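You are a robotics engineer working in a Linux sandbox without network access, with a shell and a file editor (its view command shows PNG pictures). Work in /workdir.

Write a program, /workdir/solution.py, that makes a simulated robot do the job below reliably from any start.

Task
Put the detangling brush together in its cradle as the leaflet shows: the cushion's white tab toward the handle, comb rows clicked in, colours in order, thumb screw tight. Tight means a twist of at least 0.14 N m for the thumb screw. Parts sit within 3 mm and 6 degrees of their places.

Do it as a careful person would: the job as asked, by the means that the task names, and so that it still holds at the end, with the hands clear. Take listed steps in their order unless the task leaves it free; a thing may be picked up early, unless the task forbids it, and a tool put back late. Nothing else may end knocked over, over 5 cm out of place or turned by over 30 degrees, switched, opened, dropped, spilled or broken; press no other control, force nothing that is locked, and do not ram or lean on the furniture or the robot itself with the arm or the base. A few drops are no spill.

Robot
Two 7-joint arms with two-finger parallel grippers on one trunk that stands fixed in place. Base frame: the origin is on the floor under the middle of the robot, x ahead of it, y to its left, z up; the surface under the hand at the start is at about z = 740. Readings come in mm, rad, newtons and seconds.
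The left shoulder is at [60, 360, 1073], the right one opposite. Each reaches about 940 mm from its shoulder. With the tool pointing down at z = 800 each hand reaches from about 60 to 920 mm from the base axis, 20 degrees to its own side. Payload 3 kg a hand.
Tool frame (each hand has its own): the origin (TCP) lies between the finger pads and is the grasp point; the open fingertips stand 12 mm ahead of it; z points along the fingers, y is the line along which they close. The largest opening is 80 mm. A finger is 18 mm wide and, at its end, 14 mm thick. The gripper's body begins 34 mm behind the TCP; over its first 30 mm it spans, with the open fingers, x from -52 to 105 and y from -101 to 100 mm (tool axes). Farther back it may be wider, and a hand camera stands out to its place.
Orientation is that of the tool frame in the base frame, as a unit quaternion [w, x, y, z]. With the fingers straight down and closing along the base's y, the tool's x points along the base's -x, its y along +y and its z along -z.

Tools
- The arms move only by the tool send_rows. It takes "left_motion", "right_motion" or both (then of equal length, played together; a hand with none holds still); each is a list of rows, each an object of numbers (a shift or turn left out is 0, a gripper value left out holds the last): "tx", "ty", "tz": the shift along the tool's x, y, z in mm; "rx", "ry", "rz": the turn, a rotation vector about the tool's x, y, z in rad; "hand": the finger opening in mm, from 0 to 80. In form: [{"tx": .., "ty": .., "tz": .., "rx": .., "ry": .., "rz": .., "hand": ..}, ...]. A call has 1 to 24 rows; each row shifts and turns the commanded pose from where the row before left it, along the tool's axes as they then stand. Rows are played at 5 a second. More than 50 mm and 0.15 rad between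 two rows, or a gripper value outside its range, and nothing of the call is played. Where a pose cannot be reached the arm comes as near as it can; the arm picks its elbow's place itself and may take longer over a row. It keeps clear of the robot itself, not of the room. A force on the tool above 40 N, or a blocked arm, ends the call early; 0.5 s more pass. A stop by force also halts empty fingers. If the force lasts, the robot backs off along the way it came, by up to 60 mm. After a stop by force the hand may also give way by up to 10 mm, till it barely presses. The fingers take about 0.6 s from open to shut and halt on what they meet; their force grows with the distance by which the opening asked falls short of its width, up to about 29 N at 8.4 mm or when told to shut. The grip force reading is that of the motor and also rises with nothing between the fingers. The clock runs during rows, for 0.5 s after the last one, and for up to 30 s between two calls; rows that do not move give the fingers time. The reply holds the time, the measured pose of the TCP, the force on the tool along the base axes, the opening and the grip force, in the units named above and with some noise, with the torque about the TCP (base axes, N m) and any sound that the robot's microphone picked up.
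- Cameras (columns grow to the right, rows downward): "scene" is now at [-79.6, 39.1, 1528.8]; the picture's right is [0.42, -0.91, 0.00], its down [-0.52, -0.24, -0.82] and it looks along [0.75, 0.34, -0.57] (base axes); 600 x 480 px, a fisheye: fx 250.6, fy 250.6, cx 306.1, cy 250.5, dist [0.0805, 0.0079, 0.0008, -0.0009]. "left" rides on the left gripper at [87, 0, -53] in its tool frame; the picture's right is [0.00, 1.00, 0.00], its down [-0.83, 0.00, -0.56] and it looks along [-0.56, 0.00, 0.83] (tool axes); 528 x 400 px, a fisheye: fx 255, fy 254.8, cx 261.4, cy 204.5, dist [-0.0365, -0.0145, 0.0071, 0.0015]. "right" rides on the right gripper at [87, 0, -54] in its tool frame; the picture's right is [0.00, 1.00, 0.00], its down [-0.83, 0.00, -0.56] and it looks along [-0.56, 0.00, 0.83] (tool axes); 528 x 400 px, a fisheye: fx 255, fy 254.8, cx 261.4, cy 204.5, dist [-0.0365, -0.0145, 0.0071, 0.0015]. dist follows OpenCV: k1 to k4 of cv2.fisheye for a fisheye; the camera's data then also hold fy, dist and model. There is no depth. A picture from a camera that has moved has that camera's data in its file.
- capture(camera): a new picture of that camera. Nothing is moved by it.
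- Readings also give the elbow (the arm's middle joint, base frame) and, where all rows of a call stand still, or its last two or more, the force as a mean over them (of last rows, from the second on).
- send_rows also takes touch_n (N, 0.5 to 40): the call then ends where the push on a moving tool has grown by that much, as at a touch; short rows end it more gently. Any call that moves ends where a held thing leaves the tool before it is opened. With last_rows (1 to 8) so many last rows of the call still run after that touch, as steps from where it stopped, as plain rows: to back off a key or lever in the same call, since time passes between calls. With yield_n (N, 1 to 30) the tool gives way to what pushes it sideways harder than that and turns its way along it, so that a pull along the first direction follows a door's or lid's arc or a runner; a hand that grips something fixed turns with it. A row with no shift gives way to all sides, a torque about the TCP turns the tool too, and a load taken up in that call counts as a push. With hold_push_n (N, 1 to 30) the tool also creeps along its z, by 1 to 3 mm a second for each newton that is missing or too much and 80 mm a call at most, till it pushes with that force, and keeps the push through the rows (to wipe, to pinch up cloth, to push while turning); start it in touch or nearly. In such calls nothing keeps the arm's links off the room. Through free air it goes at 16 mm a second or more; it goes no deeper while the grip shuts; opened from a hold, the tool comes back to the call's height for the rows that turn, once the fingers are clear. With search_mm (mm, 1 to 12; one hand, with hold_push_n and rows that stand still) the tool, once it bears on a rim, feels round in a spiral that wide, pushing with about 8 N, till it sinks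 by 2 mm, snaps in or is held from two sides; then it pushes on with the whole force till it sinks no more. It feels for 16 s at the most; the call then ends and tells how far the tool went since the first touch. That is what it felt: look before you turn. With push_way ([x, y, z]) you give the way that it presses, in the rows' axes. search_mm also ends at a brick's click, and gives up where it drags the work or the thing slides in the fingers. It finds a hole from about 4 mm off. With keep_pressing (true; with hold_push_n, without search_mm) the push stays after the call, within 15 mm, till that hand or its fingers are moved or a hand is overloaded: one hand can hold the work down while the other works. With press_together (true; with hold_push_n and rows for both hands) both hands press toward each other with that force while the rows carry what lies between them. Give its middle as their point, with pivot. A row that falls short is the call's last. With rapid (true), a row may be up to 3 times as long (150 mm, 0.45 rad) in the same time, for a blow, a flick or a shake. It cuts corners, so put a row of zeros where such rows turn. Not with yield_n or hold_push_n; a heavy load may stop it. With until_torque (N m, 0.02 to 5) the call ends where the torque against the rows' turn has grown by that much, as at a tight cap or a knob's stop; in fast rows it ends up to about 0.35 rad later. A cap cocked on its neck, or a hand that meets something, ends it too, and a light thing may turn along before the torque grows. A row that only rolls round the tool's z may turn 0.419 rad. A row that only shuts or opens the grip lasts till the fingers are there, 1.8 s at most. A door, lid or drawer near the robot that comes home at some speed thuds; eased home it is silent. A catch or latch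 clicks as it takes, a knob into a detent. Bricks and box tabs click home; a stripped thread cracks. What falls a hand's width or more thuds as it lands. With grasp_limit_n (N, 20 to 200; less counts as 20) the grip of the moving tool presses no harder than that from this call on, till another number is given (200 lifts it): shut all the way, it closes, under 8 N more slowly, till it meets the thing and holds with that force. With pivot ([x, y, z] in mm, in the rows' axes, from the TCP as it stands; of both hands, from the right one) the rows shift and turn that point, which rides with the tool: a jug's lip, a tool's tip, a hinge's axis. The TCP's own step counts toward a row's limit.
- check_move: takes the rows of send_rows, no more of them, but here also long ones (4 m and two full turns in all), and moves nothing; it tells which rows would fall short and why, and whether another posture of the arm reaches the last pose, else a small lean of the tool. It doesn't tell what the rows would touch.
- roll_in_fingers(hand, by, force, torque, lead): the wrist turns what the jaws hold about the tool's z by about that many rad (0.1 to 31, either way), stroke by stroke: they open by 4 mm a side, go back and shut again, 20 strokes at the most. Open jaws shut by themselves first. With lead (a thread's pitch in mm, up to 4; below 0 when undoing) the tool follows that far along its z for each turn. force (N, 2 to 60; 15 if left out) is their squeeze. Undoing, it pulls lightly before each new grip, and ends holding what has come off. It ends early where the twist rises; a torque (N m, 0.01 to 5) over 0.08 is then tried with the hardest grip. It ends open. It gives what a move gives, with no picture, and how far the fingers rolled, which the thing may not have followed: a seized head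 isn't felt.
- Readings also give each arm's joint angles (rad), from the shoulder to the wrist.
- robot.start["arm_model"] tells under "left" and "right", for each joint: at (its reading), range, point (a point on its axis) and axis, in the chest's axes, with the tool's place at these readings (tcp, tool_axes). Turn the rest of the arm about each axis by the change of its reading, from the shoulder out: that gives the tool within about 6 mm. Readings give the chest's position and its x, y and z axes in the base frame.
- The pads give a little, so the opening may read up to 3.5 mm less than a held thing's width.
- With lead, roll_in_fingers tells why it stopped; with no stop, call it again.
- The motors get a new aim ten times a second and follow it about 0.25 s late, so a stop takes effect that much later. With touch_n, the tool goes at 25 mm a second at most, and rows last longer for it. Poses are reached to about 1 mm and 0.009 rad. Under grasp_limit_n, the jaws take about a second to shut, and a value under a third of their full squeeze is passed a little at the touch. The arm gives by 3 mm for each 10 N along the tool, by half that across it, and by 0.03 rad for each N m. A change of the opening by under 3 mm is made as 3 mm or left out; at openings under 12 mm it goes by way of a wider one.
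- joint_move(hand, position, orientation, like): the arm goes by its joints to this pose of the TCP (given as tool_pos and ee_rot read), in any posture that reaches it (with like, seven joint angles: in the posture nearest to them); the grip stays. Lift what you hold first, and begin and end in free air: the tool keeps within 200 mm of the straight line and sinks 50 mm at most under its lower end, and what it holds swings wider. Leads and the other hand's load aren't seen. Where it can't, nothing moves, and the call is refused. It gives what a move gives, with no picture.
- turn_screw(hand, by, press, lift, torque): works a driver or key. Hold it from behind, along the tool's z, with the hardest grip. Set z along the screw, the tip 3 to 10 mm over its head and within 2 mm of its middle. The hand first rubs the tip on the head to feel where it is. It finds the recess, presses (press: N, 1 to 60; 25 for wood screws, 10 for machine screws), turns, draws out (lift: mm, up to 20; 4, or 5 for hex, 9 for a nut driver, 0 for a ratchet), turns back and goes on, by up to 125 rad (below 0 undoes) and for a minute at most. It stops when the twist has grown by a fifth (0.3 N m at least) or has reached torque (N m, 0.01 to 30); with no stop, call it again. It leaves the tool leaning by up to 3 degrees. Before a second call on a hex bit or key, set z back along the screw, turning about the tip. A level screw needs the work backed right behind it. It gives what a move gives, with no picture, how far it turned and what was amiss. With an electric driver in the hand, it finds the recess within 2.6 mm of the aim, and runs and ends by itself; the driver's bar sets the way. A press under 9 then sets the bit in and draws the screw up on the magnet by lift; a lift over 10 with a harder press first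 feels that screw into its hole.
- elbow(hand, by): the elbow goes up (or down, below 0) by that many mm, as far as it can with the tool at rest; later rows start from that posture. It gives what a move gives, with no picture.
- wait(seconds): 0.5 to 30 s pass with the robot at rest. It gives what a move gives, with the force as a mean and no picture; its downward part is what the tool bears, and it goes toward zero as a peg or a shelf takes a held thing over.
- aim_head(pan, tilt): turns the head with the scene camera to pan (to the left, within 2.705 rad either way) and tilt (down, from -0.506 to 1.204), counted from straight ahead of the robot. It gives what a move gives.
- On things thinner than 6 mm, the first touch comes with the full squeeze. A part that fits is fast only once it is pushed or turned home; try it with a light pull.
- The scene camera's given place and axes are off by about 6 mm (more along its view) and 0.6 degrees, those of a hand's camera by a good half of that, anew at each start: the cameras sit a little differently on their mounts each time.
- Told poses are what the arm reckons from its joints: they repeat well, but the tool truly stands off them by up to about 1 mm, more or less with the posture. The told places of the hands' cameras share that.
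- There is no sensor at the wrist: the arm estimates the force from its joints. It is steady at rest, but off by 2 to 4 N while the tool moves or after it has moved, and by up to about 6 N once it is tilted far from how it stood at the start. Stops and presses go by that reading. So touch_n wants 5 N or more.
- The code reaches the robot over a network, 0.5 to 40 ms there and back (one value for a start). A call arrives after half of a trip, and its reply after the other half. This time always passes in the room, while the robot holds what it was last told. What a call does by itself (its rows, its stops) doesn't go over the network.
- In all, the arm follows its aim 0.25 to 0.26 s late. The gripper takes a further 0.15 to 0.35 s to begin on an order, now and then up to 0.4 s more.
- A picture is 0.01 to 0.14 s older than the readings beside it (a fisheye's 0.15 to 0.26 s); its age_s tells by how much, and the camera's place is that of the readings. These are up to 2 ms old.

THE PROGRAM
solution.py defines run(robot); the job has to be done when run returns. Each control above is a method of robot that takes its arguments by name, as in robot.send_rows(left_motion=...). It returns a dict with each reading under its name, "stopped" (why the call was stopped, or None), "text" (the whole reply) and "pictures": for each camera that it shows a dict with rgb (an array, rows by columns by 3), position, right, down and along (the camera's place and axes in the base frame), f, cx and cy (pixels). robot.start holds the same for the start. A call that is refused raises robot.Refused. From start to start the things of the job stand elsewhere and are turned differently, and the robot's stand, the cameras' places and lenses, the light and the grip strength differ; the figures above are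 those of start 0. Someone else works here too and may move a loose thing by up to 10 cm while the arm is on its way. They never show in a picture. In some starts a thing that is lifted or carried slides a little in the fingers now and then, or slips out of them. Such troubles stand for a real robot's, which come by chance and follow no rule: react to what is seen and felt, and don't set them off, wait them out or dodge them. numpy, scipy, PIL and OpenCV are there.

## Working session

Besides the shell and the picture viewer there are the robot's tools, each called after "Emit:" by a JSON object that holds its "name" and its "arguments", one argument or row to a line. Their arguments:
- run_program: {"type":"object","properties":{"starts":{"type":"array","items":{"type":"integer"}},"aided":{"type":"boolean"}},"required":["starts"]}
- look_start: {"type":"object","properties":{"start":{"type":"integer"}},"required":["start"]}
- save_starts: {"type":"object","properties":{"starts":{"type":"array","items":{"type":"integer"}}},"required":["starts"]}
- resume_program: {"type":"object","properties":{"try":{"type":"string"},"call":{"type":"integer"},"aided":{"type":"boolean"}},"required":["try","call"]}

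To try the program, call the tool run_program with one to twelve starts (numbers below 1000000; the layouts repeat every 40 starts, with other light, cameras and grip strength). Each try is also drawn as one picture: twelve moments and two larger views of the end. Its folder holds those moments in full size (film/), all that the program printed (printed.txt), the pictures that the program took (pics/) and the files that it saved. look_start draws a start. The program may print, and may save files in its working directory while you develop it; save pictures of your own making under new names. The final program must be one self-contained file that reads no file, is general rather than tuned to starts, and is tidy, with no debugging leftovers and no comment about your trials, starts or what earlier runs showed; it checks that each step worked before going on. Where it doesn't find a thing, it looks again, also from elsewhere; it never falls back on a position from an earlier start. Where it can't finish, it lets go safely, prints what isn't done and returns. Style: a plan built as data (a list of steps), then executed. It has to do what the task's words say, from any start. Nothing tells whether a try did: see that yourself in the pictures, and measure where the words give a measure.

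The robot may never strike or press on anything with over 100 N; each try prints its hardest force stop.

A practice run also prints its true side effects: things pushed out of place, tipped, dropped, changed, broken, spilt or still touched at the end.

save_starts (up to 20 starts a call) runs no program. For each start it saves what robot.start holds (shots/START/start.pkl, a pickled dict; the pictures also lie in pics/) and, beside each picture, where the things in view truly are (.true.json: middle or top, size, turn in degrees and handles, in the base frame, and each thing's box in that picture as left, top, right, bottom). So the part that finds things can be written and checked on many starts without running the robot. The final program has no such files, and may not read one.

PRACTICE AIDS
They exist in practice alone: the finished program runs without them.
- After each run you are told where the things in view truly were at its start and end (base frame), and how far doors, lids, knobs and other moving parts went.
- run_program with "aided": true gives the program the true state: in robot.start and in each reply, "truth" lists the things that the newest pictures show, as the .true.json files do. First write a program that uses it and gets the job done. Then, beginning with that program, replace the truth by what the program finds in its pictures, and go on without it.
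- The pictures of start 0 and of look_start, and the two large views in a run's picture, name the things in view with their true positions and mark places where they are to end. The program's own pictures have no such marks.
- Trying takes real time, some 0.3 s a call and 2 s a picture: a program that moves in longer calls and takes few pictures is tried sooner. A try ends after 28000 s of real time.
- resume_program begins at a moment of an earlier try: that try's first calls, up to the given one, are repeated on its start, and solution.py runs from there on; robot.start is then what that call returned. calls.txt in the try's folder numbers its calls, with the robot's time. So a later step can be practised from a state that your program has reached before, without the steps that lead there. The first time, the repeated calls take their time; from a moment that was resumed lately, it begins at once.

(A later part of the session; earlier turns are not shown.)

```bash
cd /workdir; cat dev/src/f_bench.py
```

```text
# ---------------------------------------------------------------- the bench

ON_TABLE = [4, 4, 0.01, 1e-4, 1e-4, 0.15]       # slack of a thing that lies flat
PROPPED = [4, 4, 4, 0.15, 0.15, 0.15]           # slack of a thing that may lean on another
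IN_FINGERS = [2, 2, 2, 0.02, 0.1, 0.02]         # slack of a held thing, along the tool's axes
WORK_AREA = (330, 430)                          # half spans round the brush in which parts are sought
CLOSE = 260.0                                   # nearness from which a view shows how a part lies
LEAST_OVERLAP, CONVINCING = 0.35, 2.1            # a sighting's least overlap, and the merit that ends the search
LEAST_PROOF = 0.88                              # overlap and edge support together that bear out a close sighting
LEAFLET_LEAN = 33.0                             # degrees from upright

Sighting = namedtuple('Sighting', 'merit overlap pose views')
NOT_SEEN = Sighting(0.0, 0.0, None, [])


class Part(Thing):
    """A thing of the kit. Its pose is None while it is in a hand or isn't found."""

    def __init__(self, name):
        self.name, self.kind = name, KIT[name]
        super().__init__(self.kind.shape, None)
        self.views = []         # the closest views of it since it last moved
        self.sure = False       # whether it has been seen from close by, or put down, since
        self.handled = self.fitted = False
        self.failed = []        # grasps that didn't work, in its own frame
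        self.place = None       # where it was last known to be
        self.missing = False    # whether a search for it was in vain
        self.doubts = []        # places where it seemed to be, but a close look didn't bear that out

    def forget(self):
        if self.pose is not None:
            self.place = self.middle
        self.pose, self.views, self.sure = None, [], False

    def doubt(self):
        """Have it sought anew, for what was taken for it may be something else."""
        self.doubts.append(self.middle)
        self.forget()

    def doubted(self, place):
        return any(np.hypot(*(place - other)[:2]) < 90 for other in self.doubts)

    @property
    def rest(self):
        return nearest_rest(self.kind, self.pose)


def nearness(view, point):
    """The distance from which a view shows a point, counting a slanting look as farther."""
    sight = view.camera()[:3, 3] - point
    return np.linalg.norm(sight) ** 1.5 / max(sight[2], 1.0) ** 0.5 if view.shows(view.project([point]))[0] else np.inf


def apart(view, other):
    return gap(view.told, other.told)[0] > 40


def closest(views, point):
    """The three views that show a point best, each from a place of its own, less any much worse than the first."""
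    entries = distinct([(-nearness(view, point), view) for view in views], lambda a, b: apart(a[1], b[1]), 3)
    return [view for merit, view in entries if merit > 2.5 * entries[0][0]]


class Bench:
    """What the pictures have told of the table: the kit, the leaflet behind it and other things."""

    def __init__(self):
        self.table = TABLE_HEIGHT
        self.parts = {name: Part(name) for name in KIT}
        self.back = self.parts['brush back']
        self.leaflet = None                                     # a point of its foot and the way behind it
        self.clutter, self.large = np.zeros((0, 2)), np.zeros(0, bool)
        self.wood = None                                        # outline of the wooden top

    def things(self, *without):
        """All that has a known place, but for those named."""
        known = [part for part in self.parts.values() if part.pose is not None and part not in without]
        return known + [Thing(CRADLE, self.back.pose)] * (self.back in known)

    def loose(self):
        return [part for part in self.parts.values() if part.kind.seat and not part.fitted]

    def surface(self, part):
        return self.table + (BACK.box[0, 2] if part is self.back else 0.0)

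    def home(self, part):
        return self.parts[part.kind.seat].pose @ part.kind.home

    def caught(self, part):
        """Whether the screw stands in its hole, where it can't be lifted without the brush."""
        return part.shape is SCREW and near(nearest_twin(part.kind, part.pose, self.home(part)), self.home(part), 5, 12)

    def on_brush(self, part):
        """Whether a loose part lies over the brush's head or the hole for the screw."""
        x, y, z = apply(inverse(self.back.pose), part.skin(5)).T
        over = (np.abs(x) < 53) & (np.abs(y) < 29) | (np.hypot(x - SCREW_HOLE, y) < 18)
        return bool((over & (z > POCKET_FLOOR - 2)).any())

    def before_leaflet(self, points):
        """How far points lie before the foot of the leaflet."""
        return np.inf if self.leaflet is None else (self.leaflet[0] - points[..., :2]) @ self.leaflet[1]

    def on_wood(self, point):
        """How far a point lies inside the wooden top."""
        return cv2.pointPolygonTest(self.wood, (float(point[0]), float(point[1])), True)

    def sunk(self, part, thing):
        """How deep a loose part would be in the table or in other things if it lay as this thing does."""
        points = thing.skin(5)
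        return -min(other.distance(points).min() for other in self.things(part)), self.table - points[:, 2].min()

    def settled(self, part, guess, views, reaches):
        """A guess at a part's pose fitted to views: flat on the table and, unless it lies free there, leaning too."""
        others, level = self.things(part), laid_flat(part.kind, guess, self.surface(part))
        fits = [fit(Thing(part.shape, level, ON_TABLE), views, others, reaches)]
        if part in self.loose() and (self.sunk(part, fits[0])[0] > -0.5
                                     or not near(level, nearest_rest(part.kind, guess).pose, 2, 4)):
            fits.append(fit(Thing(part.shape, guess, PROPPED), views, others, reaches))
        return fits

    def judged(self, part, thing, views):
        """How well a pose of a part is borne out by the first view, and by the others."""
        others, rest = self.things(part), nearest_rest(part.kind, thing.pose)
        overlaps = [thing.overlap(view) or 0.0 for view in views]
        proofs = [overlap + 0.5 * thing.marks(view)
                  + (thing.support(view, others) if nearness(view, thing.middle) < CLOSE else 0.6 * overlap)
                  for overlap, view in zip(overlaps, views)]
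        merit = proofs[0] + 0.5 * np.mean(proofs[1:] or [0.5 * proofs[0]]) - 0.1 * (rest.number > 0)
        if part in self.loose():
            in_things, in_table = self.sunk(part, thing)
            merit -= 0.1 * max(0.0, in_things - 1.5, in_table - 1.5)
            if thing.slack[2] > 1:      # a leaning pose is less likely, the more so with nothing to lean on
                merit -= 0.08 if in_things > -8 else 0.3
        return Sighting(merit, overlaps[0], rest.pose, views)

    def identify(self, part, views, place, guesses=()):
        """The likeliest pose of a part near a place, by the first view and any others that agree with it."""
        def unlike(a, b):
            return gap(nearest_twin(part.kind, a[1], b[1]), b[1])[1] > 30

        def tried(poses, used, reaches=(6, 4, 2.5, 1.5)):
            return ranked(self.judged(part, thing, used) for guess in poses
                          for thing in self.settled(part, guess, used, reaches))

        close = nearness(views[0], place) < CLOSE
        if (part in self.loose() and self.parts[part.kind.seat] not in self.loose()
                and np.hypot(*(self.home(part)[:3, 3] - place)[:2]) < 40):
            guesses = [*guesses, self.home(part)]
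        span = np.ptp(part.shape.box, axis=0).max() / 2 + 30
        centre = np.array([*place[:2], self.surface(part)])
        found = ranked(entry for rest, count in zip(part.kind.rests, (10, 2, 2) if close else (2, 1))
                       for entry in distinct(sightings(views[0], part.shape, rest, centre, (span, span), span / 40, 6),
                                             unlike, count))
        likely = [guess for overlap, guess in found if overlap > max(0.2, 0.75 * found[0][0])]
        trials = tried([*guesses, *likely], views[:1])
        if part.shape is CUSHION and trials:    # its outline is much the same either way up
            trials = ranked(trials + tried([trials[0].pose @ pose(UP * CUSHION_HEIGHT, turn('x', 180))], views[:1]))
        if len(views) > 1:
            trials = ranked(trials + tried([*guesses, *(trial.pose for trial in trials[:4])], views))
            if close and part in self.loose() and not (trials and trials[0].merit > CONVINCING):
                found = [(overlap, guess) for overlap, guess in tumbled(views, part.shape, centre)
                         if nearest_rest(part.kind, guess).degrees < 100]
                trials += tried([guess for _, guess in distinct(found, unlike, 8)], views, (10, 6, 4, 2.5, 1.5))
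        return ranked(trials + [NOT_SEEN])[0]

    def likelihood(self, part, place):
        """Less than 1 for a place where something else would explain a patch of the part's tone."""
        alike = [thing for thing in self.things(part) if thing.shape.tone == part.shape.tone]
        foreign = self.clutter if part.handled else self.clutter[self.large]    # else a small patch may be its own
        taken = (part.doubted(place) and not part.missing
                 or any(thing.distance(place[None])[0] < 10 for thing in alike)
                 or (np.linalg.norm(foreign - place[:2], axis=1) < 8).any())
        return 0.0 if self.before_leaflet(place) < 0 else 0.55 if taken else 1.0

    def find(self, part, views, centre=None, spans=WORK_AREA):
        """Seek a part in these views, the newest last; its pose is None if they don't show it."""
        centre = np.array([*(self.back.middle if centre is None else centre)[:2], self.surface(part)])
        found = [(overlap, np.append(apply(guess, part.shape.box.mean(0))[:2], centre[2])) for view in views
                 for overlap, guess in sightings(view, part.shape, part.kind.rests[0], centre, spans, 3.0, 15)]
        found = ranked((overlap * self.likelihood(part, place), place) for overlap, place in found)
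        trials = [(LEAST_OVERLAP, NOT_SEEN)]
        for overlap, place in distinct(found, lambda a, b: np.linalg.norm(a[1] - b[1]) > 30, 3):
            gone = [index for index, view in enumerate(views) if self.shows_empty(view, part, place)]
            since = closest(views[max(gone, default=-1) + 1:], place)
            if since and overlap > 0.6 * found[0][0]:
                sighting = self.identify(part, since, place)
                trials.append((sighting.overlap * self.likelihood(part, place), sighting))
        part.forget()
        _, _, part.pose, part.views = ranked(trials)[0][1]
        if part.pose is not None:       # its patch may have been taken for clutter
            beside = part.distance(np.insert(self.clutter, 2, self.table + 4, axis=1)) > 6
            self.clutter, self.large = self.clutter[beside], self.large[beside]
        return part.pose is not None

    def in_sight(self, view, points, *without):
        """Whether a view shows most of these points, with nothing in the way."""
        seen = view.shows(view.project(points))
        for thing in self.things(*without):
            seen[seen] = ~thing.hides(points[seen], view.camera()[:3, 3])
        return seen.mean() > 0.7

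    def shows_empty(self, view, part, place):
        """Whether a view has a clear sight of a place and shows none of the part's tone there."""
        span = min(np.ptp(part.shape.box, axis=0)[1], 60) / 2 + 4
        points = place + lattice(*[np.linspace(-span, span, 12)] * 2, 6).reshape(-1, 3)
        return (nearness(view, place) < 700 and self.in_sight(view, points, part)
                and sample(view.likeness(part.shape.tone), view.project(points)).mean() < 0.03)

    def observe(self, view, target=None):
        """Bring the loose parts up to date with a new view; it was aimed at the target."""
        for part in self.loose():
            if part.pose is None or part is not target and not self.in_sight(view, part.skin(60), part):
                continue
            distance, overlap = nearness(view, part.middle), part.overlap(view)
            if distance > 2 * CLOSE or overlap is None:
                continue
            best = min([nearness(other, part.middle) for other in part.views], default=0.0)
            if part is target or distance < min(CLOSE, 0.7 * best) or overlap < (0.3 if distance < CLOSE else 0.1):
                earlier = [other for other in closest([view] + part.views, part.middle) if apart(other, view)]
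                sighting = self.identify(part, [view] + earlier[:2], part.middle, [part.pose])
                if sighting.overlap < LEAST_OVERLAP:
                    self.find(part, [view], part.middle, (140, 140))
                else:
                    part.sure &= near(sighting.pose, part.rest.pose, 5, 360) or part is target
                    part.pose, part.views = sighting.pose, sighting.views

    def confirm(self, part):
        """After close looks: be sure of a part's pose or, the first time that they fit it badly there, seek it anew."""
        proof = (part.overlap(part.views[0]) or 0.0) + part.support(part.views[0], self.things(part))
        if proof > LEAST_PROOF or part.doubted(part.middle):
            part.sure = True
        else:
            part.doubt()

    def refit_brush(self, view, *before):
        """Fit the brush and what lies in it to a close view; `before` are things that hide some of it."""
        for part in (self.back, self.parts['cushion'], self.parts['frame']):
            if part is self.back or part.fitted:
                play, reaches = (1.2, (2, 1.5)) if part.fitted else (6.0, (4, 2.5, 1.5))
                part.pose = self.home(part) if part.fitted else part.pose
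                others = self.things(part) + list(before)
                seen = fit(Thing(part.shape, part.pose, ON_TABLE), [view], others, reaches)
                if seen.support(view, others) > 0.3 and near(seen.pose, part.pose, play, 1.5):
                    part.pose = seen.pose

    def sits(self, part, view):
        """Whether a view shows a part at the pose in its seat that it is believed to have."""
        self.refit_brush(view)
        part.pose, others = nearest_twin(part.kind, self.home(part), part.pose), self.things(part)
        seen = fit(Thing(part.shape, part.pose, [2, 2, 2, 0.05, 0.05, 0.05]), [view], others, (4, 2.5, 1.5))
        return seen.support(view, others) > 0.3 and near(seen.pose, part.pose, 3, 5)

    def find_leaflet(self, views):
        """Find the line behind the brush at which the wood gives way to white paper."""
        best = 0.0
        for yaw in np.arange(-8.0, 8.1, 1.0):
            axes = turn('z', yaw) @ self.back.pose[:3, :3]
            points = self.back.pose[:3, 3] + lattice(np.arange(-130, 131, 10), np.arange(150, 360), 0) @ axes.T
            paper, count = 0.0, 1e-6
            for view in views:
                pixels = view.project(points)
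                seen = view.shows(pixels)
                paper += (seen * sample(view.likeness('white') - view.likeness('wood'), pixels)).sum(0)
                count += seen.sum(0)
            rise = np.convolve(paper / count, np.r_[np.ones(6), -np.ones(6)], 'valid')
            if rise.max() > best:
                best, self.leaflet = rise.max(), (points[len(points) // 2, rise.argmax() + 5, :2], axes[:2, 1])

    def find_clutter(self, views):
        """Note the wooden top, the spots that coloured things outside the kit take up, and which are large."""
        points = lattice(np.arange(-280, 300, 4), np.arange(-560, 560, 4), 0) + [*self.back.middle[:2], self.table]
        foreign, wood, count = 0.0, 0.0, 1e-6
        for view in views:
            known = view.paint(np.zeros_like(view.clear), [c for thing in self.things() for c in thing.corners()])
            _, saturation, value = cv2.split(view.hsv)
            vivid = ramp(saturation - 0.33, 0.1) * ramp(value - 0.12, 0.1) * (1 - view.likeness('wood'))
            pixels = view.project(points)
            seen = view.shows(pixels)
            foreign += seen * sample(vivid * (1 - cv2.dilate(known, np.ones((7, 7), np.uint8))), pixels)
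            wood += seen * sample(view.likeness('wood') * (value > 0.45), pixels)
            count += seen
        top = ndimage.binary_opening(wood / count > 0.6, np.ones((9, 9)))
        self.wood = cv2.convexHull(points[top][:, :2].astype(np.float32))
        taken = ndimage.binary_opening((foreign / count > 0.55) & (self.before_leaflet(points) > 0), np.ones((3, 3)))
        labels, _ = ndimage.label(ndimage.binary_closing(taken, np.ones((3, 3))))
        self.clutter, self.large = points[labels > 0][:, :2], np.bincount(labels.ravel())[labels[labels > 0]] > 170

    def take_stock(self, views):
        """Find all that isn't yet known in views of the whole table."""
        if self.leaflet is None:
            self.find_leaflet(views)
        for parts in ([self.parts['rack'], self.parts['holder']], self.loose()):
            for part in parts:
                if part.pose is None:
                    self.find(part, views)
            self.find_clutter(views)
```

```bash
cd /workdir; cat dev/src/g_plan.py
```

```text
# ---------------------------------------------------------------- choosing the next move

LOW_CLUTTER, TALL_CLUTTER = 42.0, 150.0     # heights taken for things outside the kit; large ones may be tall
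MARGINS = 5.0, 3.5, 2.5, 1.5                # room on each side of a finger, the most wished for first
PITCHES = 0, 10, -10, 20, -20, 30, -30
TIP_FROM, TIP_TO = 51, -35                  # the pitches between which the hand can tip a part on the table
STEEP_YAWS = 90, 75, 105, 60, 120           # the right hand's yaws at such a pitch
TOPPLES = turn('y', -108), turn('x', 40), turn('x', -40)      # the hand's swings that right an overturned cushion
STAGE, SIDING = (-170, -130), (-150, 160)   # from the brush: where parts are turned, and where they are put aside

# A move takes a part by `grasp` (the tool's pose in the part's frame) from the pose `origin` to the pose `goal`.
Move = namedtuple('Move', 'purpose part arm grasp width margin origin goal')


class Relief:
    """A height map of the table with these things on it, in cells of a millimetre."""
    SIZE = np.array([800, 1500])

    def __init__(self, bench, things, large=LOW_CLUTTER):
        self.origin = bench.back.middle[:2] - self.SIZE / 2
        heights = np.zeros(self.SIZE, np.float32)
        np.maximum.at(heights, self.cells(bench.clutter), np.where(bench.large, large, LOW_CLUTTER))
        heights = cv2.dilate(heights, np.ones((7, 7), np.uint8))
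        behind = 6 - bench.before_leaflet(np.moveaxis(np.indices(self.SIZE), 0, -1) + self.origin)
        heights = np.maximum(heights, behind / np.tan(np.radians(LEAFLET_LEAN))).astype(np.float32) + bench.table
        for thing in things:
            points = thing.skin()
            np.maximum.at(heights, self.cells(points), points[:, 2] + 1)
        self.maps = {0: heights}

    def cells(self, points):
        return tuple(np.clip(np.round(points[..., :2] - self.origin), 0, self.SIZE - 1).astype(int).T)

    def clearance(self, points, margin):
        """The least height of these points over whatever lies within `margin` of them."""
        if margin not in self.maps:
            span = np.arange(-int(margin), int(margin) + 1)
            self.maps[margin] = cv2.dilate(self.maps[0], (np.hypot(span, span[:, None]) <= margin).astype(np.uint8))
        return float((points[:, 2] - self.maps[margin][self.cells(points)]).min())

    def room(self, tool, opening, margin):
        """How far the hand could sink from this pose."""
        return min(self.clearance(apply(tool, finger_points(opening)), margin),
                   self.clearance(apply(tool, GRIPPER_POINTS), max(margin, 8)))


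def grasp_pose(where, hold, flip, pitch):
    """The tool's pose for a hold from above on a part at `where`; None if the hold's line is too steep."""
    across = flip * where[:3, :3] @ hold.axis
    if abs(across[2]) > 0.72:
        return None
    ahead = unit(np.cross(UP, across))
    down = np.cross(ahead, across)
    rotation = np.column_stack([ahead, across, down]) @ turn('y', pitch)
    touch = rotation @ (-9 * np.clip(pitch / 40, -1, 1), 0, 12)
    lowest = max(rotation @ (side * 9, 0, 12) @ down for side in (-1, 1))
    sink = touch @ down - lowest + hold.depth
    return pose(apply(where, hold.point) + ahead * hold.lead - touch + down * sink, rotation)


class Planner:
    """Finds the move that brings one part nearer to its place, with the other things lying as they do now."""

    def __init__(self, bench, arms, part, *without):
        self.bench, self.arms, self.part, self.kind = bench, arms, part, part.kind
        self.others = bench.things(part, *without)
        self.relief = Relief(bench, self.others)

    @cached_property
    def loose_relief(self):
        return Relief(self.bench, [thing for thing in self.others if thing in self.bench.loose()])

    def grasps(self, where, holds, pitches):
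        """The ways to take the part at `where` that have reach and room, the best first, as moves with no goal."""
        options = []
        for hold, flip, pitch in product(holds, (1, -1), pitches):
            tool = grasp_pose(where, hold, flip, pitch)
            steep = pitch > max(PITCHES)
            if tool is None or steep and abs(wrap(yaw_and_lean(tool[:3, :3])[0] - STEEP_YAWS[0])) > 40:
                continue
            grasp = inverse(where) @ tool
            cost = (hold.cost + 0.25 * abs(pitch) + 0.6 * hold.width * abs(tool[2, 1])
                    + 15 * sum(near(grasp, other, 6, 15) for other in self.part.failed))
            for number, arm in enumerate(self.arms[:1] if steep else self.arms):
                if arm.reaches(tool):
                    handy = cost + 4 * number + abs(arm.twist(tool) + 45 * arm.side) / 90
                    options += [(3 * margin - handy, Move(None, self.part, arm, grasp, hold.width, margin, where, None))
                                for margin in (MARGINS[:1] if steep else MARGINS)]
        return (move for _, move in ranked(options) if self.has_room(where, move, move.margin))

    def has_room(self, where, move, margin):
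        return self.relief.room(where @ move.grasp, move.width + 2 * move.margin, margin) > 0.5

    def fitting(self, where):
        """Straight into its seat, with the camera over the brush's handle if the part allows."""
        rest = nearest_rest(self.kind, where)
        if rest.number != self.kind.ready or rest.degrees > 12:
            return None
        homes = [self.bench.home(self.part) @ pose(rotation=twin) for twin in twins(self.kind.symmetry)]
        for move in self.grasps(where, [self.kind.hold], [self.kind.pitch]):
            goal = max(homes, key=lambda home: (home @ move.grasp)[:3, 0] @ self.bench.back.pose[:3, 0])
            tool = goal @ move.grasp
            if tool[2, 2] < -0.7 and move.arm.reaches(tool) and self.loose_relief.room(tool, move.width + 8, 3.5) > 0.5:
                return move._replace(purpose='fit', goal=goal)

    def swung(self, move, swing):
        """The part's pose on the table at its old place, after a turn of the hand about the tool's axes."""
        place = [*apply(move.origin, self.kind.shape.box.mean(0))[:2], self.bench.table]
        return resting(self.kind.shape, (move.origin @ move.grasp)[:3, :3] @ swing @ move.grasp[:3, :3].T, place)

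    def tipping(self, where):
        """A quarter turn about the line of the fingers, toward the way of lying from which it is fitted."""
        now = nearest_rest(self.kind, where)
        if now.number == self.kind.ready or now.degrees > 12:
            return None
        for move in self.grasps(where, [hold for hold in self.kind.holds if hold.cost < 15], [TIP_FROM]):
            goal = self.swung(move, turn('y', TIP_TO - TIP_FROM))
            then, tool = nearest_rest(self.kind, goal), goal @ move.grasp
            if then.degrees < 8 and then.number in {self.kind.ready, 0} - {now.number} and move.arm.reaches(tool):
                room = self.relief.room(tool, move.width + 16, move.margin)
                if room > 0.5:
                    return move._replace(purpose='tip', goal=goal)
                if room > -7 and then.number != self.kind.ready:
                    return move._replace(purpose='shift', goal=shifted(goal, UP * (1 - room)))

    def toppling(self, where):
        """For an overturned cushion with room round it: onto an edge from which it falls the right way up."""
        shape = self.kind.shape
        if shape is not CUSHION or where[2, 2] > 0.4 or self.relief.clearance(apply(where, shape.skin[0]), 45) < -3:
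            return None
        for move in self.grasps(where, self.kind.holds, (TIP_FROM, 0)):
            for goal in (self.swung(move, swing) for swing in TOPPLES):
                tool = goal @ move.grasp
                if (goal[2, 2] > 0.28 and move.arm.reaches(tool)
                        and self.relief.room(tool, move.width + 10, move.margin) > 0.5):
                    return move._replace(purpose='shift', goal=goal)

    def onward(self, where):
        return self.fitting(where) or self.tipping(where) or self.toppling(where)

    def free_poses(self, where, offset, level=True):
        """Poses on free wood near an offset from the brush, those with most room first.

        The part lies in the way that is nearest to `where` or, if it is not to be level, is only turned toward that.
        """
        wished = self.bench.back.pose[:3, 3] + [*offset, 0]
        places = (wished + lattice(np.arange(-60, 101, 20), np.arange(-160, 161, 20), 0)).reshape(-1, 3)
        free = cv2.distanceTransform((self.relief.maps[0] < self.bench.table + 1).astype(np.uint8), cv2.DIST_L2, 3)
        merits = np.minimum(free[self.relief.cells(places)], 125) - 0.15 * np.linalg.norm(places - wished, axis=1)
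        entries = [(merit, place) for merit, place in zip(merits, places) if self.bench.on_wood(place) > 50]
        if level:
            rest = nearest_rest(self.kind, where)
            rotations = [self.kind.rests[rest.number] @ rest.pose[:3, :3].T @ where[:3, :3]]
            yaws = STEEP_YAWS if self.kind.symmetry < 360 else (-90, -45, -135, 0, 180)
        else:
            rotations, yaws = [righting(self.kind, where, 25) @ where[:3, :3], where[:3, :3]], (0, 45, -45)
        poses = [resting(self.kind.shape, turn('z', yaw) @ rotation, place) for rotation in rotations
                 for _, place in distinct(entries, lambda a, b: np.linalg.norm(a[1] - b[1]) > 30, 8) for yaw in yaws]
        return [goal for goal in poses if self.relief.clearance(apply(goal, self.kind.shape.skin[0]), 8) > -1]

    def placing(self, moves, goals):
        """The first of these moves that can end at one of these poses, or a few mm over it."""
        for move, goal in ((move, goal) for move in moves for goal in goals):
            if move.arm.reaches(goal @ move.grasp):
                room = self.relief.room(goal @ move.grasp, move.width + 10, MARGINS[0])
                if room > -5:
                    return move._replace(purpose='shift', goal=shifted(goal, UP * max(0.0, 1 - room)))

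    def shifting(self, offset):
        """To a free place, if possible one from which it can go on."""
        where = self.part.pose
        moves = list(islice(self.grasps(where, self.kind.holds, PITCHES), 40))
        goals = self.free_poses(where, offset) if moves else []
        return (self.placing(moves, [goal for goal in goals if offset == STAGE and self.onward(goal)])
                or self.placing(moves, goals) or self.placing(moves, self.free_poses(where, offset, level=False)))

    def dragging(self):
        """Over the table under the shut fingertips, to a place where there is room to take it."""
        where, skin = self.part.pose, self.part.skin()
        top = skin[skin[:, 2] > skin[:, 2].max() - 1.5]
        spot = apply(inverse(where), top[np.linalg.norm(top - self.part.middle, axis=1).argmin()])
        presses = [Hold(spot, turn('z', yaw) @ LEFT @ where[:3, :3], 0, 0, 0) for yaw in range(0, 180, 15)]
        presses = list(islice(self.grasps(where, presses, PITCHES), 20))
        core = skin - 1.5 * unit((skin - self.part.middle) * (1, 1, 0))     # at a pinch it may graze other things
        for margin, length, yaw in product((3, 0), (30, 55, 80, 110, 145, 180), range(0, 360, 15)):
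            steps = [turn('z', yaw) @ self.bench.back.pose[:3, 0] * by for by in range(length, 0, -5)]
            path = [shifted(where, step) for step in steps]
            if (all(self.relief.clearance(core + step, margin) > -1.5 for step in steps)
                    and self.bench.on_wood(path[0][:3, 3]) > 25
                    and any(move.margin == MARGINS[0] and self.has_room(path[0], move, 10)
                            for move in self.grasps(path[0], self.kind.holds, PITCHES[:3]))):
                for move in presses:
                    if all(move.arm.reaches(tool) and self.relief.room(tool, 0, MARGINS[-1]) > 0.5
                           for tool in (at @ move.grasp for at in path)):
                        return move._replace(purpose='drag', goal=path[0])

    def best(self):
        return self.onward(self.part.pose) or self.shifting(STAGE)


def next_move(bench, arms, part):
    """A move for the part, or one that first takes away what lies on it, on its seat or in the way."""
    def put_aside(parts, least_way=0.0):
        moves = filter(None, (Planner(bench, arms, other).shifting(SIDING) for other in parts))
        return next((move for move in moves if gap(move.origin, move.goal)[0] >= least_way), None)

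    def within(distance):
        return [other for other in sorted(distances, key=distances.get) if distances[other] < distance]

    distances = {other: part.distance(other.skin(5)).min() for other in bench.loose()
                 if other is not part and other.pose is not None}
    leaning = [other for other in within(1) if other.rest.degrees > 5]
    planner = Planner(bench, arms, part)
    return (put_aside(other for other in within(np.inf) if other in leaning or bench.on_brush(other))
            or planner.best()
            or put_aside(other for other in within(60) if Planner(bench, arms, part, other).best())
            or planner.dragging()
            or put_aside(within(120), 100.0))
```

```bash
cd /workdir; cat dev/src/h_job.py
```

```text
# ---------------------------------------------------------------- the work

TOUCH = 6.0                 # N: the push at which a careful descent ends
HOVER = 30.0                # height over a grasp from which the last look is taken
TRAVEL_GAP = 15.0           # height kept over all things on the way
ASKEW, STROKE = 30.0, 50.0  # degrees: how far from square to the brush the jaws begin a stroke, and its length
RUN_IN, TIGHT = 0.18, 0.22  # N m: the twists at which the screw is taken as seated, and then as tight
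LAST_TURN = [{'rz': 0.035}] * 12    # slow rows that then follow with the hardest grip, till the pads slip


def raised(tool, level):
    return shifted(tool, UP * max(0.0, level - tool[2, 3]))


class Job:
    """The two arms at the bench; one works at a time and the other waits aside."""

    def __init__(self, robot):
        self.robot, self.bench = robot, Bench()
        readings = dict(robot.start)
        self.arms = [Arm(robot, name, readings) for name in ('right', 'left')]
        self.held = None        # the move whose part is in the hand; its grasp is kept up to date

    # ---- getting about

    def park(self, arm):
        aside = upright([350, 450 * arm.side, self.bench.table + 310], 0)
        if not near(arm.tool, aside, 20, 10):
            arm.go(raised(arm.aim, self.bench.table + 160))
            arm.go(aside)
            arm.unwind(aside)

    def use(self, arm):
        self.arm = arm
        for other in self.arms:
            if other is not arm:
                self.park(other)

    def travel(self, goal, opening=None):
        """Rise, cross over all that is on the table, and come down to a pose."""
        arm = self.arm
        points = [GRIPPER_POINTS, finger_points(arm.opening), finger_points(opening or arm.opening)]
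        if self.held:
            points.append(apply(inverse(self.held.grasp), self.held.part.shape.skin[0]))
        points, relief = np.vstack(points), Relief(self.bench, self.bench.things(), TALL_CLUTTER)
        level = TRAVEL_GAP + max(tool[2, 3] - relief.clearance(apply(tool, points), 10)
                                 for tool in arm.path(arm.aim, goal, 10))
        if level > arm.aim[2, 3]:
            arm.go(raised(arm.aim, level), step=15)
        arm.go(raised(goal, level), opening=opening)
        if level > goal[2, 3]:
            arm.go(goal, step=5, touch_n=TOUCH + 2)
        if not near(arm.tool, goal, 2, 1.5):
            arm.go(goal, step=2, rest=2, touch_n=TOUCH + 2)
        if not near(arm.tool, goal, 4, 3):
            raise Stopped('the hand fell short of its pose')

    def descend(self, goal, slow=6.0):
        """Go down to a pose, the last mm slowly; returns the height left if a touch ends the way."""
        if self.arm.aim[2, 3] > goal[2, 3] + slow + 2:
            self.arm.go(shifted(goal, UP * slow), step=3, touch_n=TOUCH)
        stopped = self.arm.move(goal, step=1, touch_n=TOUCH)['stopped']
        if stopped and 'left the tool' in stopped:
            raise Stopped('the held part has slipped out of the fingers')
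        return self.arm.tool[2, 3] - goal[2, 3] if stopped else 0.0

    # ---- looking

    def look(self):
        self.arm.send(REST * 2)
        return self.arm.look()

    def viewpoint(self, place, distance, twist):
        """A tool pose that far from a place and pointing at it, leaning as little as the reach allows."""
        way = heading(place - self.arm.shoulder)
        for lean in range(0, 50, 10):
            rotation = turn('z', way) @ turn('y', -lean) @ turn('z', -twist * self.arm.side) @ DOWN
            tool = pose(place - distance * rotation[:, 2], rotation)
            if self.arm.reaches(tool):
                break
        return self.within_reach(tool)

    def within_reach(self, tool):
        inward = unit((self.arm.shoulder - tool[:3, 3]) * (1, 1, 0))
        return next(pulled for pulled in (shifted(tool, inward * by) for by in range(0, 600, 5))
                    if self.arm.reaches(pulled, 10))

    def look_near(self, place, distance, twist):
        """A view of a place by the nearer arm, from high enough to clear all things."""
        self.use(min(self.arms, key=lambda arm: np.linalg.norm((place - arm.shoulder)[:2]) + 30 * arm.side))
        tool = self.viewpoint(place, distance, twist)
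        room = Relief(self.bench, self.bench.things(), TALL_CLUTTER).room(tool, 80, 10)
        self.travel(shifted(tool, UP * max(0.0, TRAVEL_GAP - room)), 80)
        return self.look()

    def overview(self, centre, height=275.0):
        """Views of the table's near and far part on this arm's side."""
        views = []
        for ahead in (-90, 70):
            place = [centre[0] + ahead, centre[1] + 20 + 130 * self.arm.side, self.bench.table + height]
            self.arm.go(raised(self.arm.aim, place[2]))
            self.arm.go(self.within_reach(upright(place, 0, 12)), opening=80)
            views.append(self.look())
        return views

    def overviews(self, centre, height=275.0):
        views = []
        for arm in reversed(self.arms):
            self.use(arm)
            views += self.overview(centre, height)
        return views

    def circle_brush(self):
        """Close views of the brush from all round, which tell how the camera sits on its mount."""
        place = self.bench.back.pose[:3, 3] + UP * 75
        views = []
        for twist, tilt in ((-85, 0), (0, 0), (60, 22), (60, -18), (100, 0), (165, 0)):
            yaw = heading(place - self.arm.shoulder) - twist * self.arm.side
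            self.arm.go(self.within_reach(upright(place, yaw, tilt)))
            views.append(self.look())
        return views

    def calibrate(self, views):
        """Fit the brush's pose and a camera's mount to its views; returns how well they then agree."""
        back = Thing(BACK, self.bench.back.pose, [8, 8, 0.01, 0.003, 0.003, 0.05])
        fit(back, views, reaches=(16, 12, 8, 5, 3, 2, 1.5, 1.5), mount_slack=[4, 4, 4, 0.008, 0.008, 0.008])
        self.bench.back.pose = back.pose
        return np.mean([back.support(view) for view in views])

    def feel_height(self):
        """Touch the floor of the pocket with the shut fingers, which gives the table's height."""
        bench, arm = self.bench, self.arm
        floor = upright(apply(bench.back.pose, UP * (POCKET_FLOOR + 12)), heading(bench.back.pose[:3, 0]) + 180)
        arm.go(shifted(floor, UP * 30), opening=0, rest=3)
        height = self.descend(shifted(floor, UP * -12), 22) - 12
        arm.go(shifted(floor, UP * 50))
        if abs(height) > 10:
            raise Stopped('the pocket was not felt where it was seen')
        bench.table = bench.back.pose[2, 3] + height
        bench.back.pose = shifted(bench.back.pose, UP * height)

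    def survey(self):
        """Find the brush, calibrate both cameras on it, and find all else."""
        bench, right, left = self.bench, *self.arms
        ahead = np.array([600.0, 0.0, bench.table])
        if not (bench.find(bench.back, [arm.look() for arm in self.arms], ahead, (350, 500))
                or bench.find(bench.back, self.overviews(ahead), ahead, (350, 500))):
            raise Stopped('the brush was not seen')
        wide, close = [], {}
        for arm in (left, right):
            self.use(arm)
            wide += self.overview(bench.back.middle)
            close[arm] = self.circle_brush()
        if self.calibrate(close[right]) > 0.25:
            self.feel_height()
        if min(self.calibrate(close[arm]) for arm in (left, right)) < 0.4:
            raise Stopped('the close views of the brush do not agree')
        bench.take_stock(wide)

    def seek(self, part):
        """Look for a part round the place where it last was, then all over the table; True if it is found."""
        bench, views = self.bench, []
        promising = part.place is not None and (part.missing or not part.doubted(part.place))
        for twist in (0, 75, -60) if promising else ():
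            views.append(self.look_near(part.place, 130, twist))
            bench.observe(views[-1])
            if bench.find(part, views, part.place, (170, 170)):
                return True
        return any(bench.find(part, self.overviews(bench.back.middle, height)) for height in (275.0, 200.0))

    def inspect(self, part):
        """Look at a part from close by, from two sides."""
        for twist in (0, 75):
            if part.pose is not None:
                self.bench.observe(self.look_near(part.middle, 70, twist), part)
        if part.pose is not None:
            self.bench.confirm(part)

    # ---- handling

    def approach(self, move):
        """Hover over a part and look again; returns its pose, or None if it no longer lies as planned."""
        part, planned = move.part, move.origin @ move.grasp
        self.use(move.arm)
        self.travel(shifted(planned, UP * HOVER), 0 if move.purpose == 'drag' else move.width + 2 * move.margin)
        self.bench.observe(self.look(), part)
        if part.pose is None:
            return None
        where = nearest_twin(part.kind, part.pose, move.origin)
        if not (near(where @ move.grasp, planned, 3, 6)
                and Planner(self.bench, self.arms, part).has_room(where, move, move.margin - 1)):
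            return None
        part.sure, part.views = False, []
        self.arm.go(shifted(where @ move.grasp, UP * (HOVER - 4)))
        return where

    def pick(self, move, where):
        """Close the fingers on a part that lies at this pose."""
        part = move.part
        part.failed.append(move.grasp)
        if self.descend(where @ move.grasp) > 1.5:
            raise Stopped(f'the fingers met something at the {part.name}')
        self.arm.grip(0)
        if not max(move.width - 5, 1.5) < self.arm.opening < move.width + 2.5:
            self.arm.grip(move.width + 2 * move.margin)
            raise Stopped(f'the fingers did not close on the {part.name} as expected')
        part.failed.pop()
        part.handled = True
        self.held = move._replace(grasp=inverse(where) @ self.arm.tool)
        part.forget()

    def drag(self, move, where):
        """Press lightly on a part that lies at this pose and draw it over the table."""
        arm, shift = self.arm, move.goal[:3, 3] - move.origin[:3, 3]
        if not 1 < self.descend(shifted(where @ move.grasp, UP * -4), 10) < 8:
            raise Stopped(f'the {move.part.name} was not felt where it was seen')
        arm.go(shifted(arm.aim, shift), step=4, hold_push_n=8, push_way=arm.downward)
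        move.part.pose = shifted(where, shift)
        arm.go(shifted(arm.aim, UP * HOVER), step=10)

    def carry_out(self, move):
        where = self.approach(move)
        if where is None:
            return
        if move.purpose == 'drag':
            self.drag(move, where)
        elif move.purpose == 'fit':
            self.pick(move, where)
            self.insert()
        else:
            self.pick(move, where)
            self.put_down(move.goal)

    def let_go(self, where, rise=HOVER):
        """Open the hand on a part that stands at this pose, and rise from it."""
        move, self.held = self.held, None
        move.part.pose = where
        self.arm.grip(move.width + 8)
        self.arm.go(shifted(self.arm.aim, UP * rise), step=10)

    def put_down(self, goal):
        """Lay the held part on the table; one that is to stand is lowered till it touches."""
        part, tool = self.held.part, goal @ self.held.grasp
        self.travel(shifted(tool, UP * 14))
        self.descend(shifted(tool, UP * (-1.0 if self.held.purpose == 'tip' else 0.6)), 12)
        self.let_go(laid_flat(part.kind, goal, self.bench.table))
        part.sure = nearest_rest(part.kind, goal).degrees < 12

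    def sight_seat(self):
        """Fit the held part and its seat to one picture; returns the part's pose at home."""
        bench, part, view = self.bench, self.held.part, self.look()
        taken, others = view.tool @ inverse(self.held.grasp), bench.things()
        fits = [fit(Thing(part.kind.gripped or part.shape, shifted(taken, UP * -slide), IN_FINGERS, view.tool[:3, :3]),
                    [view], others, (8, 5, 3, 2, 1.5)) for slide in (0, 3.5, 7)]
        support, held = ranked((seen.support(view, others) - 0.03 * gap(seen.pose, taken)[0], seen) for seen in fits)[0]
        if support < 0.25:
            raise Stopped(f'the {part.name} is not seen in the fingers')
        self.held = self.held._replace(grasp=inverse(held.pose) @ view.tool)
        if gap(held.pose, taken)[0] > 3.3:
            raise Stopped(f'the {part.name} has slid in the fingers')
        bench.refit_brush(view, held)
        return nearest_twin(part.kind, bench.home(part), self.held.goal)

    def enters(self, tool, probe):
        """Lower the held part, shifted so from its aim, and tell whether it gets past the rim of its seat."""
        entry, aim = self.held.part.kind.entry, shifted(tool, self.bench.back.pose[:3, :2] @ probe)
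        self.arm.go(shifted(aim, UP * (entry + 4)))
        return self.descend(shifted(aim, UP * -2), 20) - 2 < 0.35 * entry

    def push_home(self, tool):
        """Lower the held part into its seat and press it, feeling round for the seat if it bears on the rim."""
        arm, part, clicks = self.arm, self.held.part, self.arm.clicks
        on_rim = not any(self.enters(tool, probe) for probe in part.kind.probes)
        plain, firm = ({'hold_push_n': force} for force in (part.kind.push, min(2 * part.kind.push, 30)))
        for push in [plain] * (not on_rim) + [{**plain, 'search_mm': 3}, firm]:
            arm.send(REST * 6, push_way=arm.downward, **push)
            if arm.clicks > clicks if part.kind.clicks else arm.tool[2, 3] < tool[2, 3] + 2:
                return
        raise Stopped(f'the {part.name} did not ' + ('click in' if part.kind.clicks else 'go home'))

    def insert(self):
        """Bring the held part over its seat, aim it by two looks, push it home and see that it sits."""
        arm, part = self.arm, self.held.part
        self.travel(shifted(self.held.goal @ self.held.grasp, UP * 42))
        tool = self.sight_seat() @ self.held.grasp
        arm.go(shifted(tool, UP * 42))
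        arm.go(shifted(tool, UP * (part.kind.entry + 6)), step=3, touch_n=TOUCH)
        home = self.sight_seat()
        self.push_home(home @ self.held.grasp)
        self.let_go(home, 40)
        for view in (self.look, lambda: self.look_near(part.middle, 70, 75)):
            if self.bench.sits(part, view()):
                part.fitted = True
                return
        part.fitted = part.kind.clicks      # what has clicked in would pull its seat out with it
        raise Stopped(f'the {part.name} is not seen in its place')

    def fit_part(self, name):
        """Move a part, and whatever is in its way, till it sits in its place."""
        part = self.bench.parts[name]
        for _ in range(14):
            if part.fitted:
                return
            for other in self.bench.loose():
                if other.pose is None and (other is part or not other.missing):
                    other.missing = not self.seek(other)
            if part.missing:
                raise Stopped(f'the {name} was not seen')
            if not part.sure:
                self.inspect(part)
                continue
            if self.bench.caught(part):
                part.pose, part.fitted = self.bench.home(part), True
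                return
            move = next_move(self.bench, self.arms, part)
            if move is None:
                part.doubt()
                raise Stopped(f'there is no room to take the {name}')
            if not move.part.sure:
                self.inspect(move.part)
            else:
                self.carry_out(move)
        if not part.fitted:
            raise Stopped(f'the {name} did not get to its place')

    def screw_gap(self, seated):
        """How far the shut fingers feel the knob to stand over the frame; they would turn it at this pose there."""
        knob = shifted(seated, UP * 8)
        self.travel(shifted(knob, UP * 20), 0)
        height = self.descend(shifted(knob, UP * -3), 12) - 3
        self.arm.go(shifted(knob, UP * 20), step=10)
        if height < -2:
            raise Stopped('the thumb screw is not felt in its hole')
        return height

    def tighten(self, name):
        """Turn the screw in by short strokes, which keep the fingers clear of the comb rows."""
        screw, yaw = self.bench.parts[name], heading(self.bench.back.pose[:3, 0]) + 180 + ASKEW
        seated = upright(self.bench.home(screw)[:3, 3] + UP * (16 - THREAD_LENGTH), yaw)
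        self.use(next(arm for arm in self.arms if arm.reaches(seated)))
        left = min(self.screw_gap(seated), THREAD_LENGTH)
        self.arm.grip(33)
        self.arm.go(shifted(seated, UP * left), step=2, touch_n=TOUCH)
        twists = [RUN_IN, TIGHT]
        while twists and left > -THREAD_LENGTH:
            self.arm.go(shifted(seated, UP * max(left, 0.0)), opening=33)
            reply = self.arm.call('roll_in_fingers', hand=self.arm.name, by=float(np.radians(STROKE)), force=15,
                                  torque=twists[0], lead=THREAD_PITCH)
            if 'twist at the wrist rose' in reply['text']:
                twists.pop(0)
            left -= THREAD_PITCH * STROKE / 360
        self.arm.go(shifted(seated, UP * max(left, 0.0)), opening=33)
        self.arm.grip(0)
        self.arm.send(LAST_TURN + REST * 2)
        self.arm.grip(33)
        self.arm.go(shifted(self.arm.aim, UP * 28), step=10)
        if self.screw_gap(seated) > 2 or twists:
            raise Stopped(f'the {name} is not down and tight')
        screw.pose = shifted(self.bench.home(screw), UP * -THREAD_LENGTH)

    def secure_rows(self):
        """If a comb row was heard to pop out, press on the rows from the handle on till it has clicked in again."""
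        for colour in reversed(ROW_COLOURS):
            if sum(arm.clicks for arm in self.arms) >= len(ROW_COLOURS):
                return
            row, yaw = self.bench.parts[colour + ' row'], heading(self.bench.back.pose[:3, 0]) + 180
            teeth = upright(apply(row.pose, UP * (row.shape.box[1, 2] + 12)), yaw)
            self.use(next(arm for arm in self.arms if arm.reaches(teeth)))
            self.travel(shifted(teeth, UP * 20), 0)
            if not 0 < self.descend(shifted(teeth, UP * -4), 12) < 9:
                raise Stopped(f'the {row.name} is not felt in its place')
            self.arm.send(REST * 6, push_way=self.arm.downward, hold_push_n=row.kind.push)
            self.arm.go(shifted(teeth, UP * 20), step=10)

    def check(self):
        """See from up to three sides that the comb rows and the frame are still in their places."""
        unseen = [part for part in self.bench.parts.values() if part.kind.seat == 'cushion']
        for twist in (0, 75, -60):
            view = self.look_near(self.bench.back.pose[:3, 3], 120, twist)
            unseen = [part for part in unseen if not self.bench.sits(part, view)]
            if not unseen:
                return
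        raise Stopped('not seen in place: ' + ', '.join(part.name for part in unseen))

    def withdraw(self):
        for arm in self.arms:
            self.park(arm)

    # ---- troubles

    def lay_back(self):
        """Rise clear and lay what the hand still holds on a free place, as it lay when it was taken."""
        self.arm.move(shifted(self.arm.aim, UP * 25), step=10)
        move = self.held
        if move and self.arm.opening > max(move.width - 6, 1.5):
            planner = Planner(self.bench, self.arms, move.part)
            goals = [goal for level in (True, False) for goal in planner.free_poses(move.origin, STAGE, level)]
            self.put_down((planner.placing([move], goals) or move._replace(goal=move.origin)).goal)

    def give_up_part(self):
        """Open a hand that has lost its part or can't lay it down; the part will be sought from there."""
        if self.held:
            self.held.part.place, self.held = np.append(self.arm.tool[:2, 3], self.bench.table), None
            self.arm.grip(min(self.arm.opening + 8, 80))

    def attempt(self, words, action, *arguments):
        """Carry out a step and tell whether it worked; if not, say why."""
        try:
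            action(self, *arguments)
        except Exception as trouble:
            print(f'{words}: {trouble}')
            return False
        return True


PLAN = [
    ('find the parts', Job.survey),
    ('put the cushion in, tab toward the handle', Job.fit_part, 'cushion'),
    *[(f'click the {colour} comb row in', Job.fit_part, f'{colour} row') for colour in ROW_COLOURS],
    ('lay the frame on', Job.fit_part, 'frame'),
    ('set the thumb screw in its hole', Job.fit_part, 'thumb screw'),
    ('tighten the thumb screw', Job.tighten, 'thumb screw'),
    ('keep the comb rows clicked in', Job.secure_rows),
    ('look the brush over', Job.check),
    ('take the hands away', Job.withdraw),
]
RECOVERY = [
    ('lay the held part down', Job.lay_back),
    ('let go', Job.give_up_part),
    ('take the hands away', Job.withdraw),
]
ATTEMPTS = 8


def run(robot):
    job = Job(robot)
    for number, step in enumerate(PLAN):
        for _ in range(ATTEMPTS):
            if job.attempt(*step):
                break
            for remedy in RECOVERY:
                job.attempt(*remedy)
        else:
            print('Not done: ' + '; '.join(words for words, *_ in PLAN[number:]))
            return
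    print('The brush is together and its screw is tight.')
```

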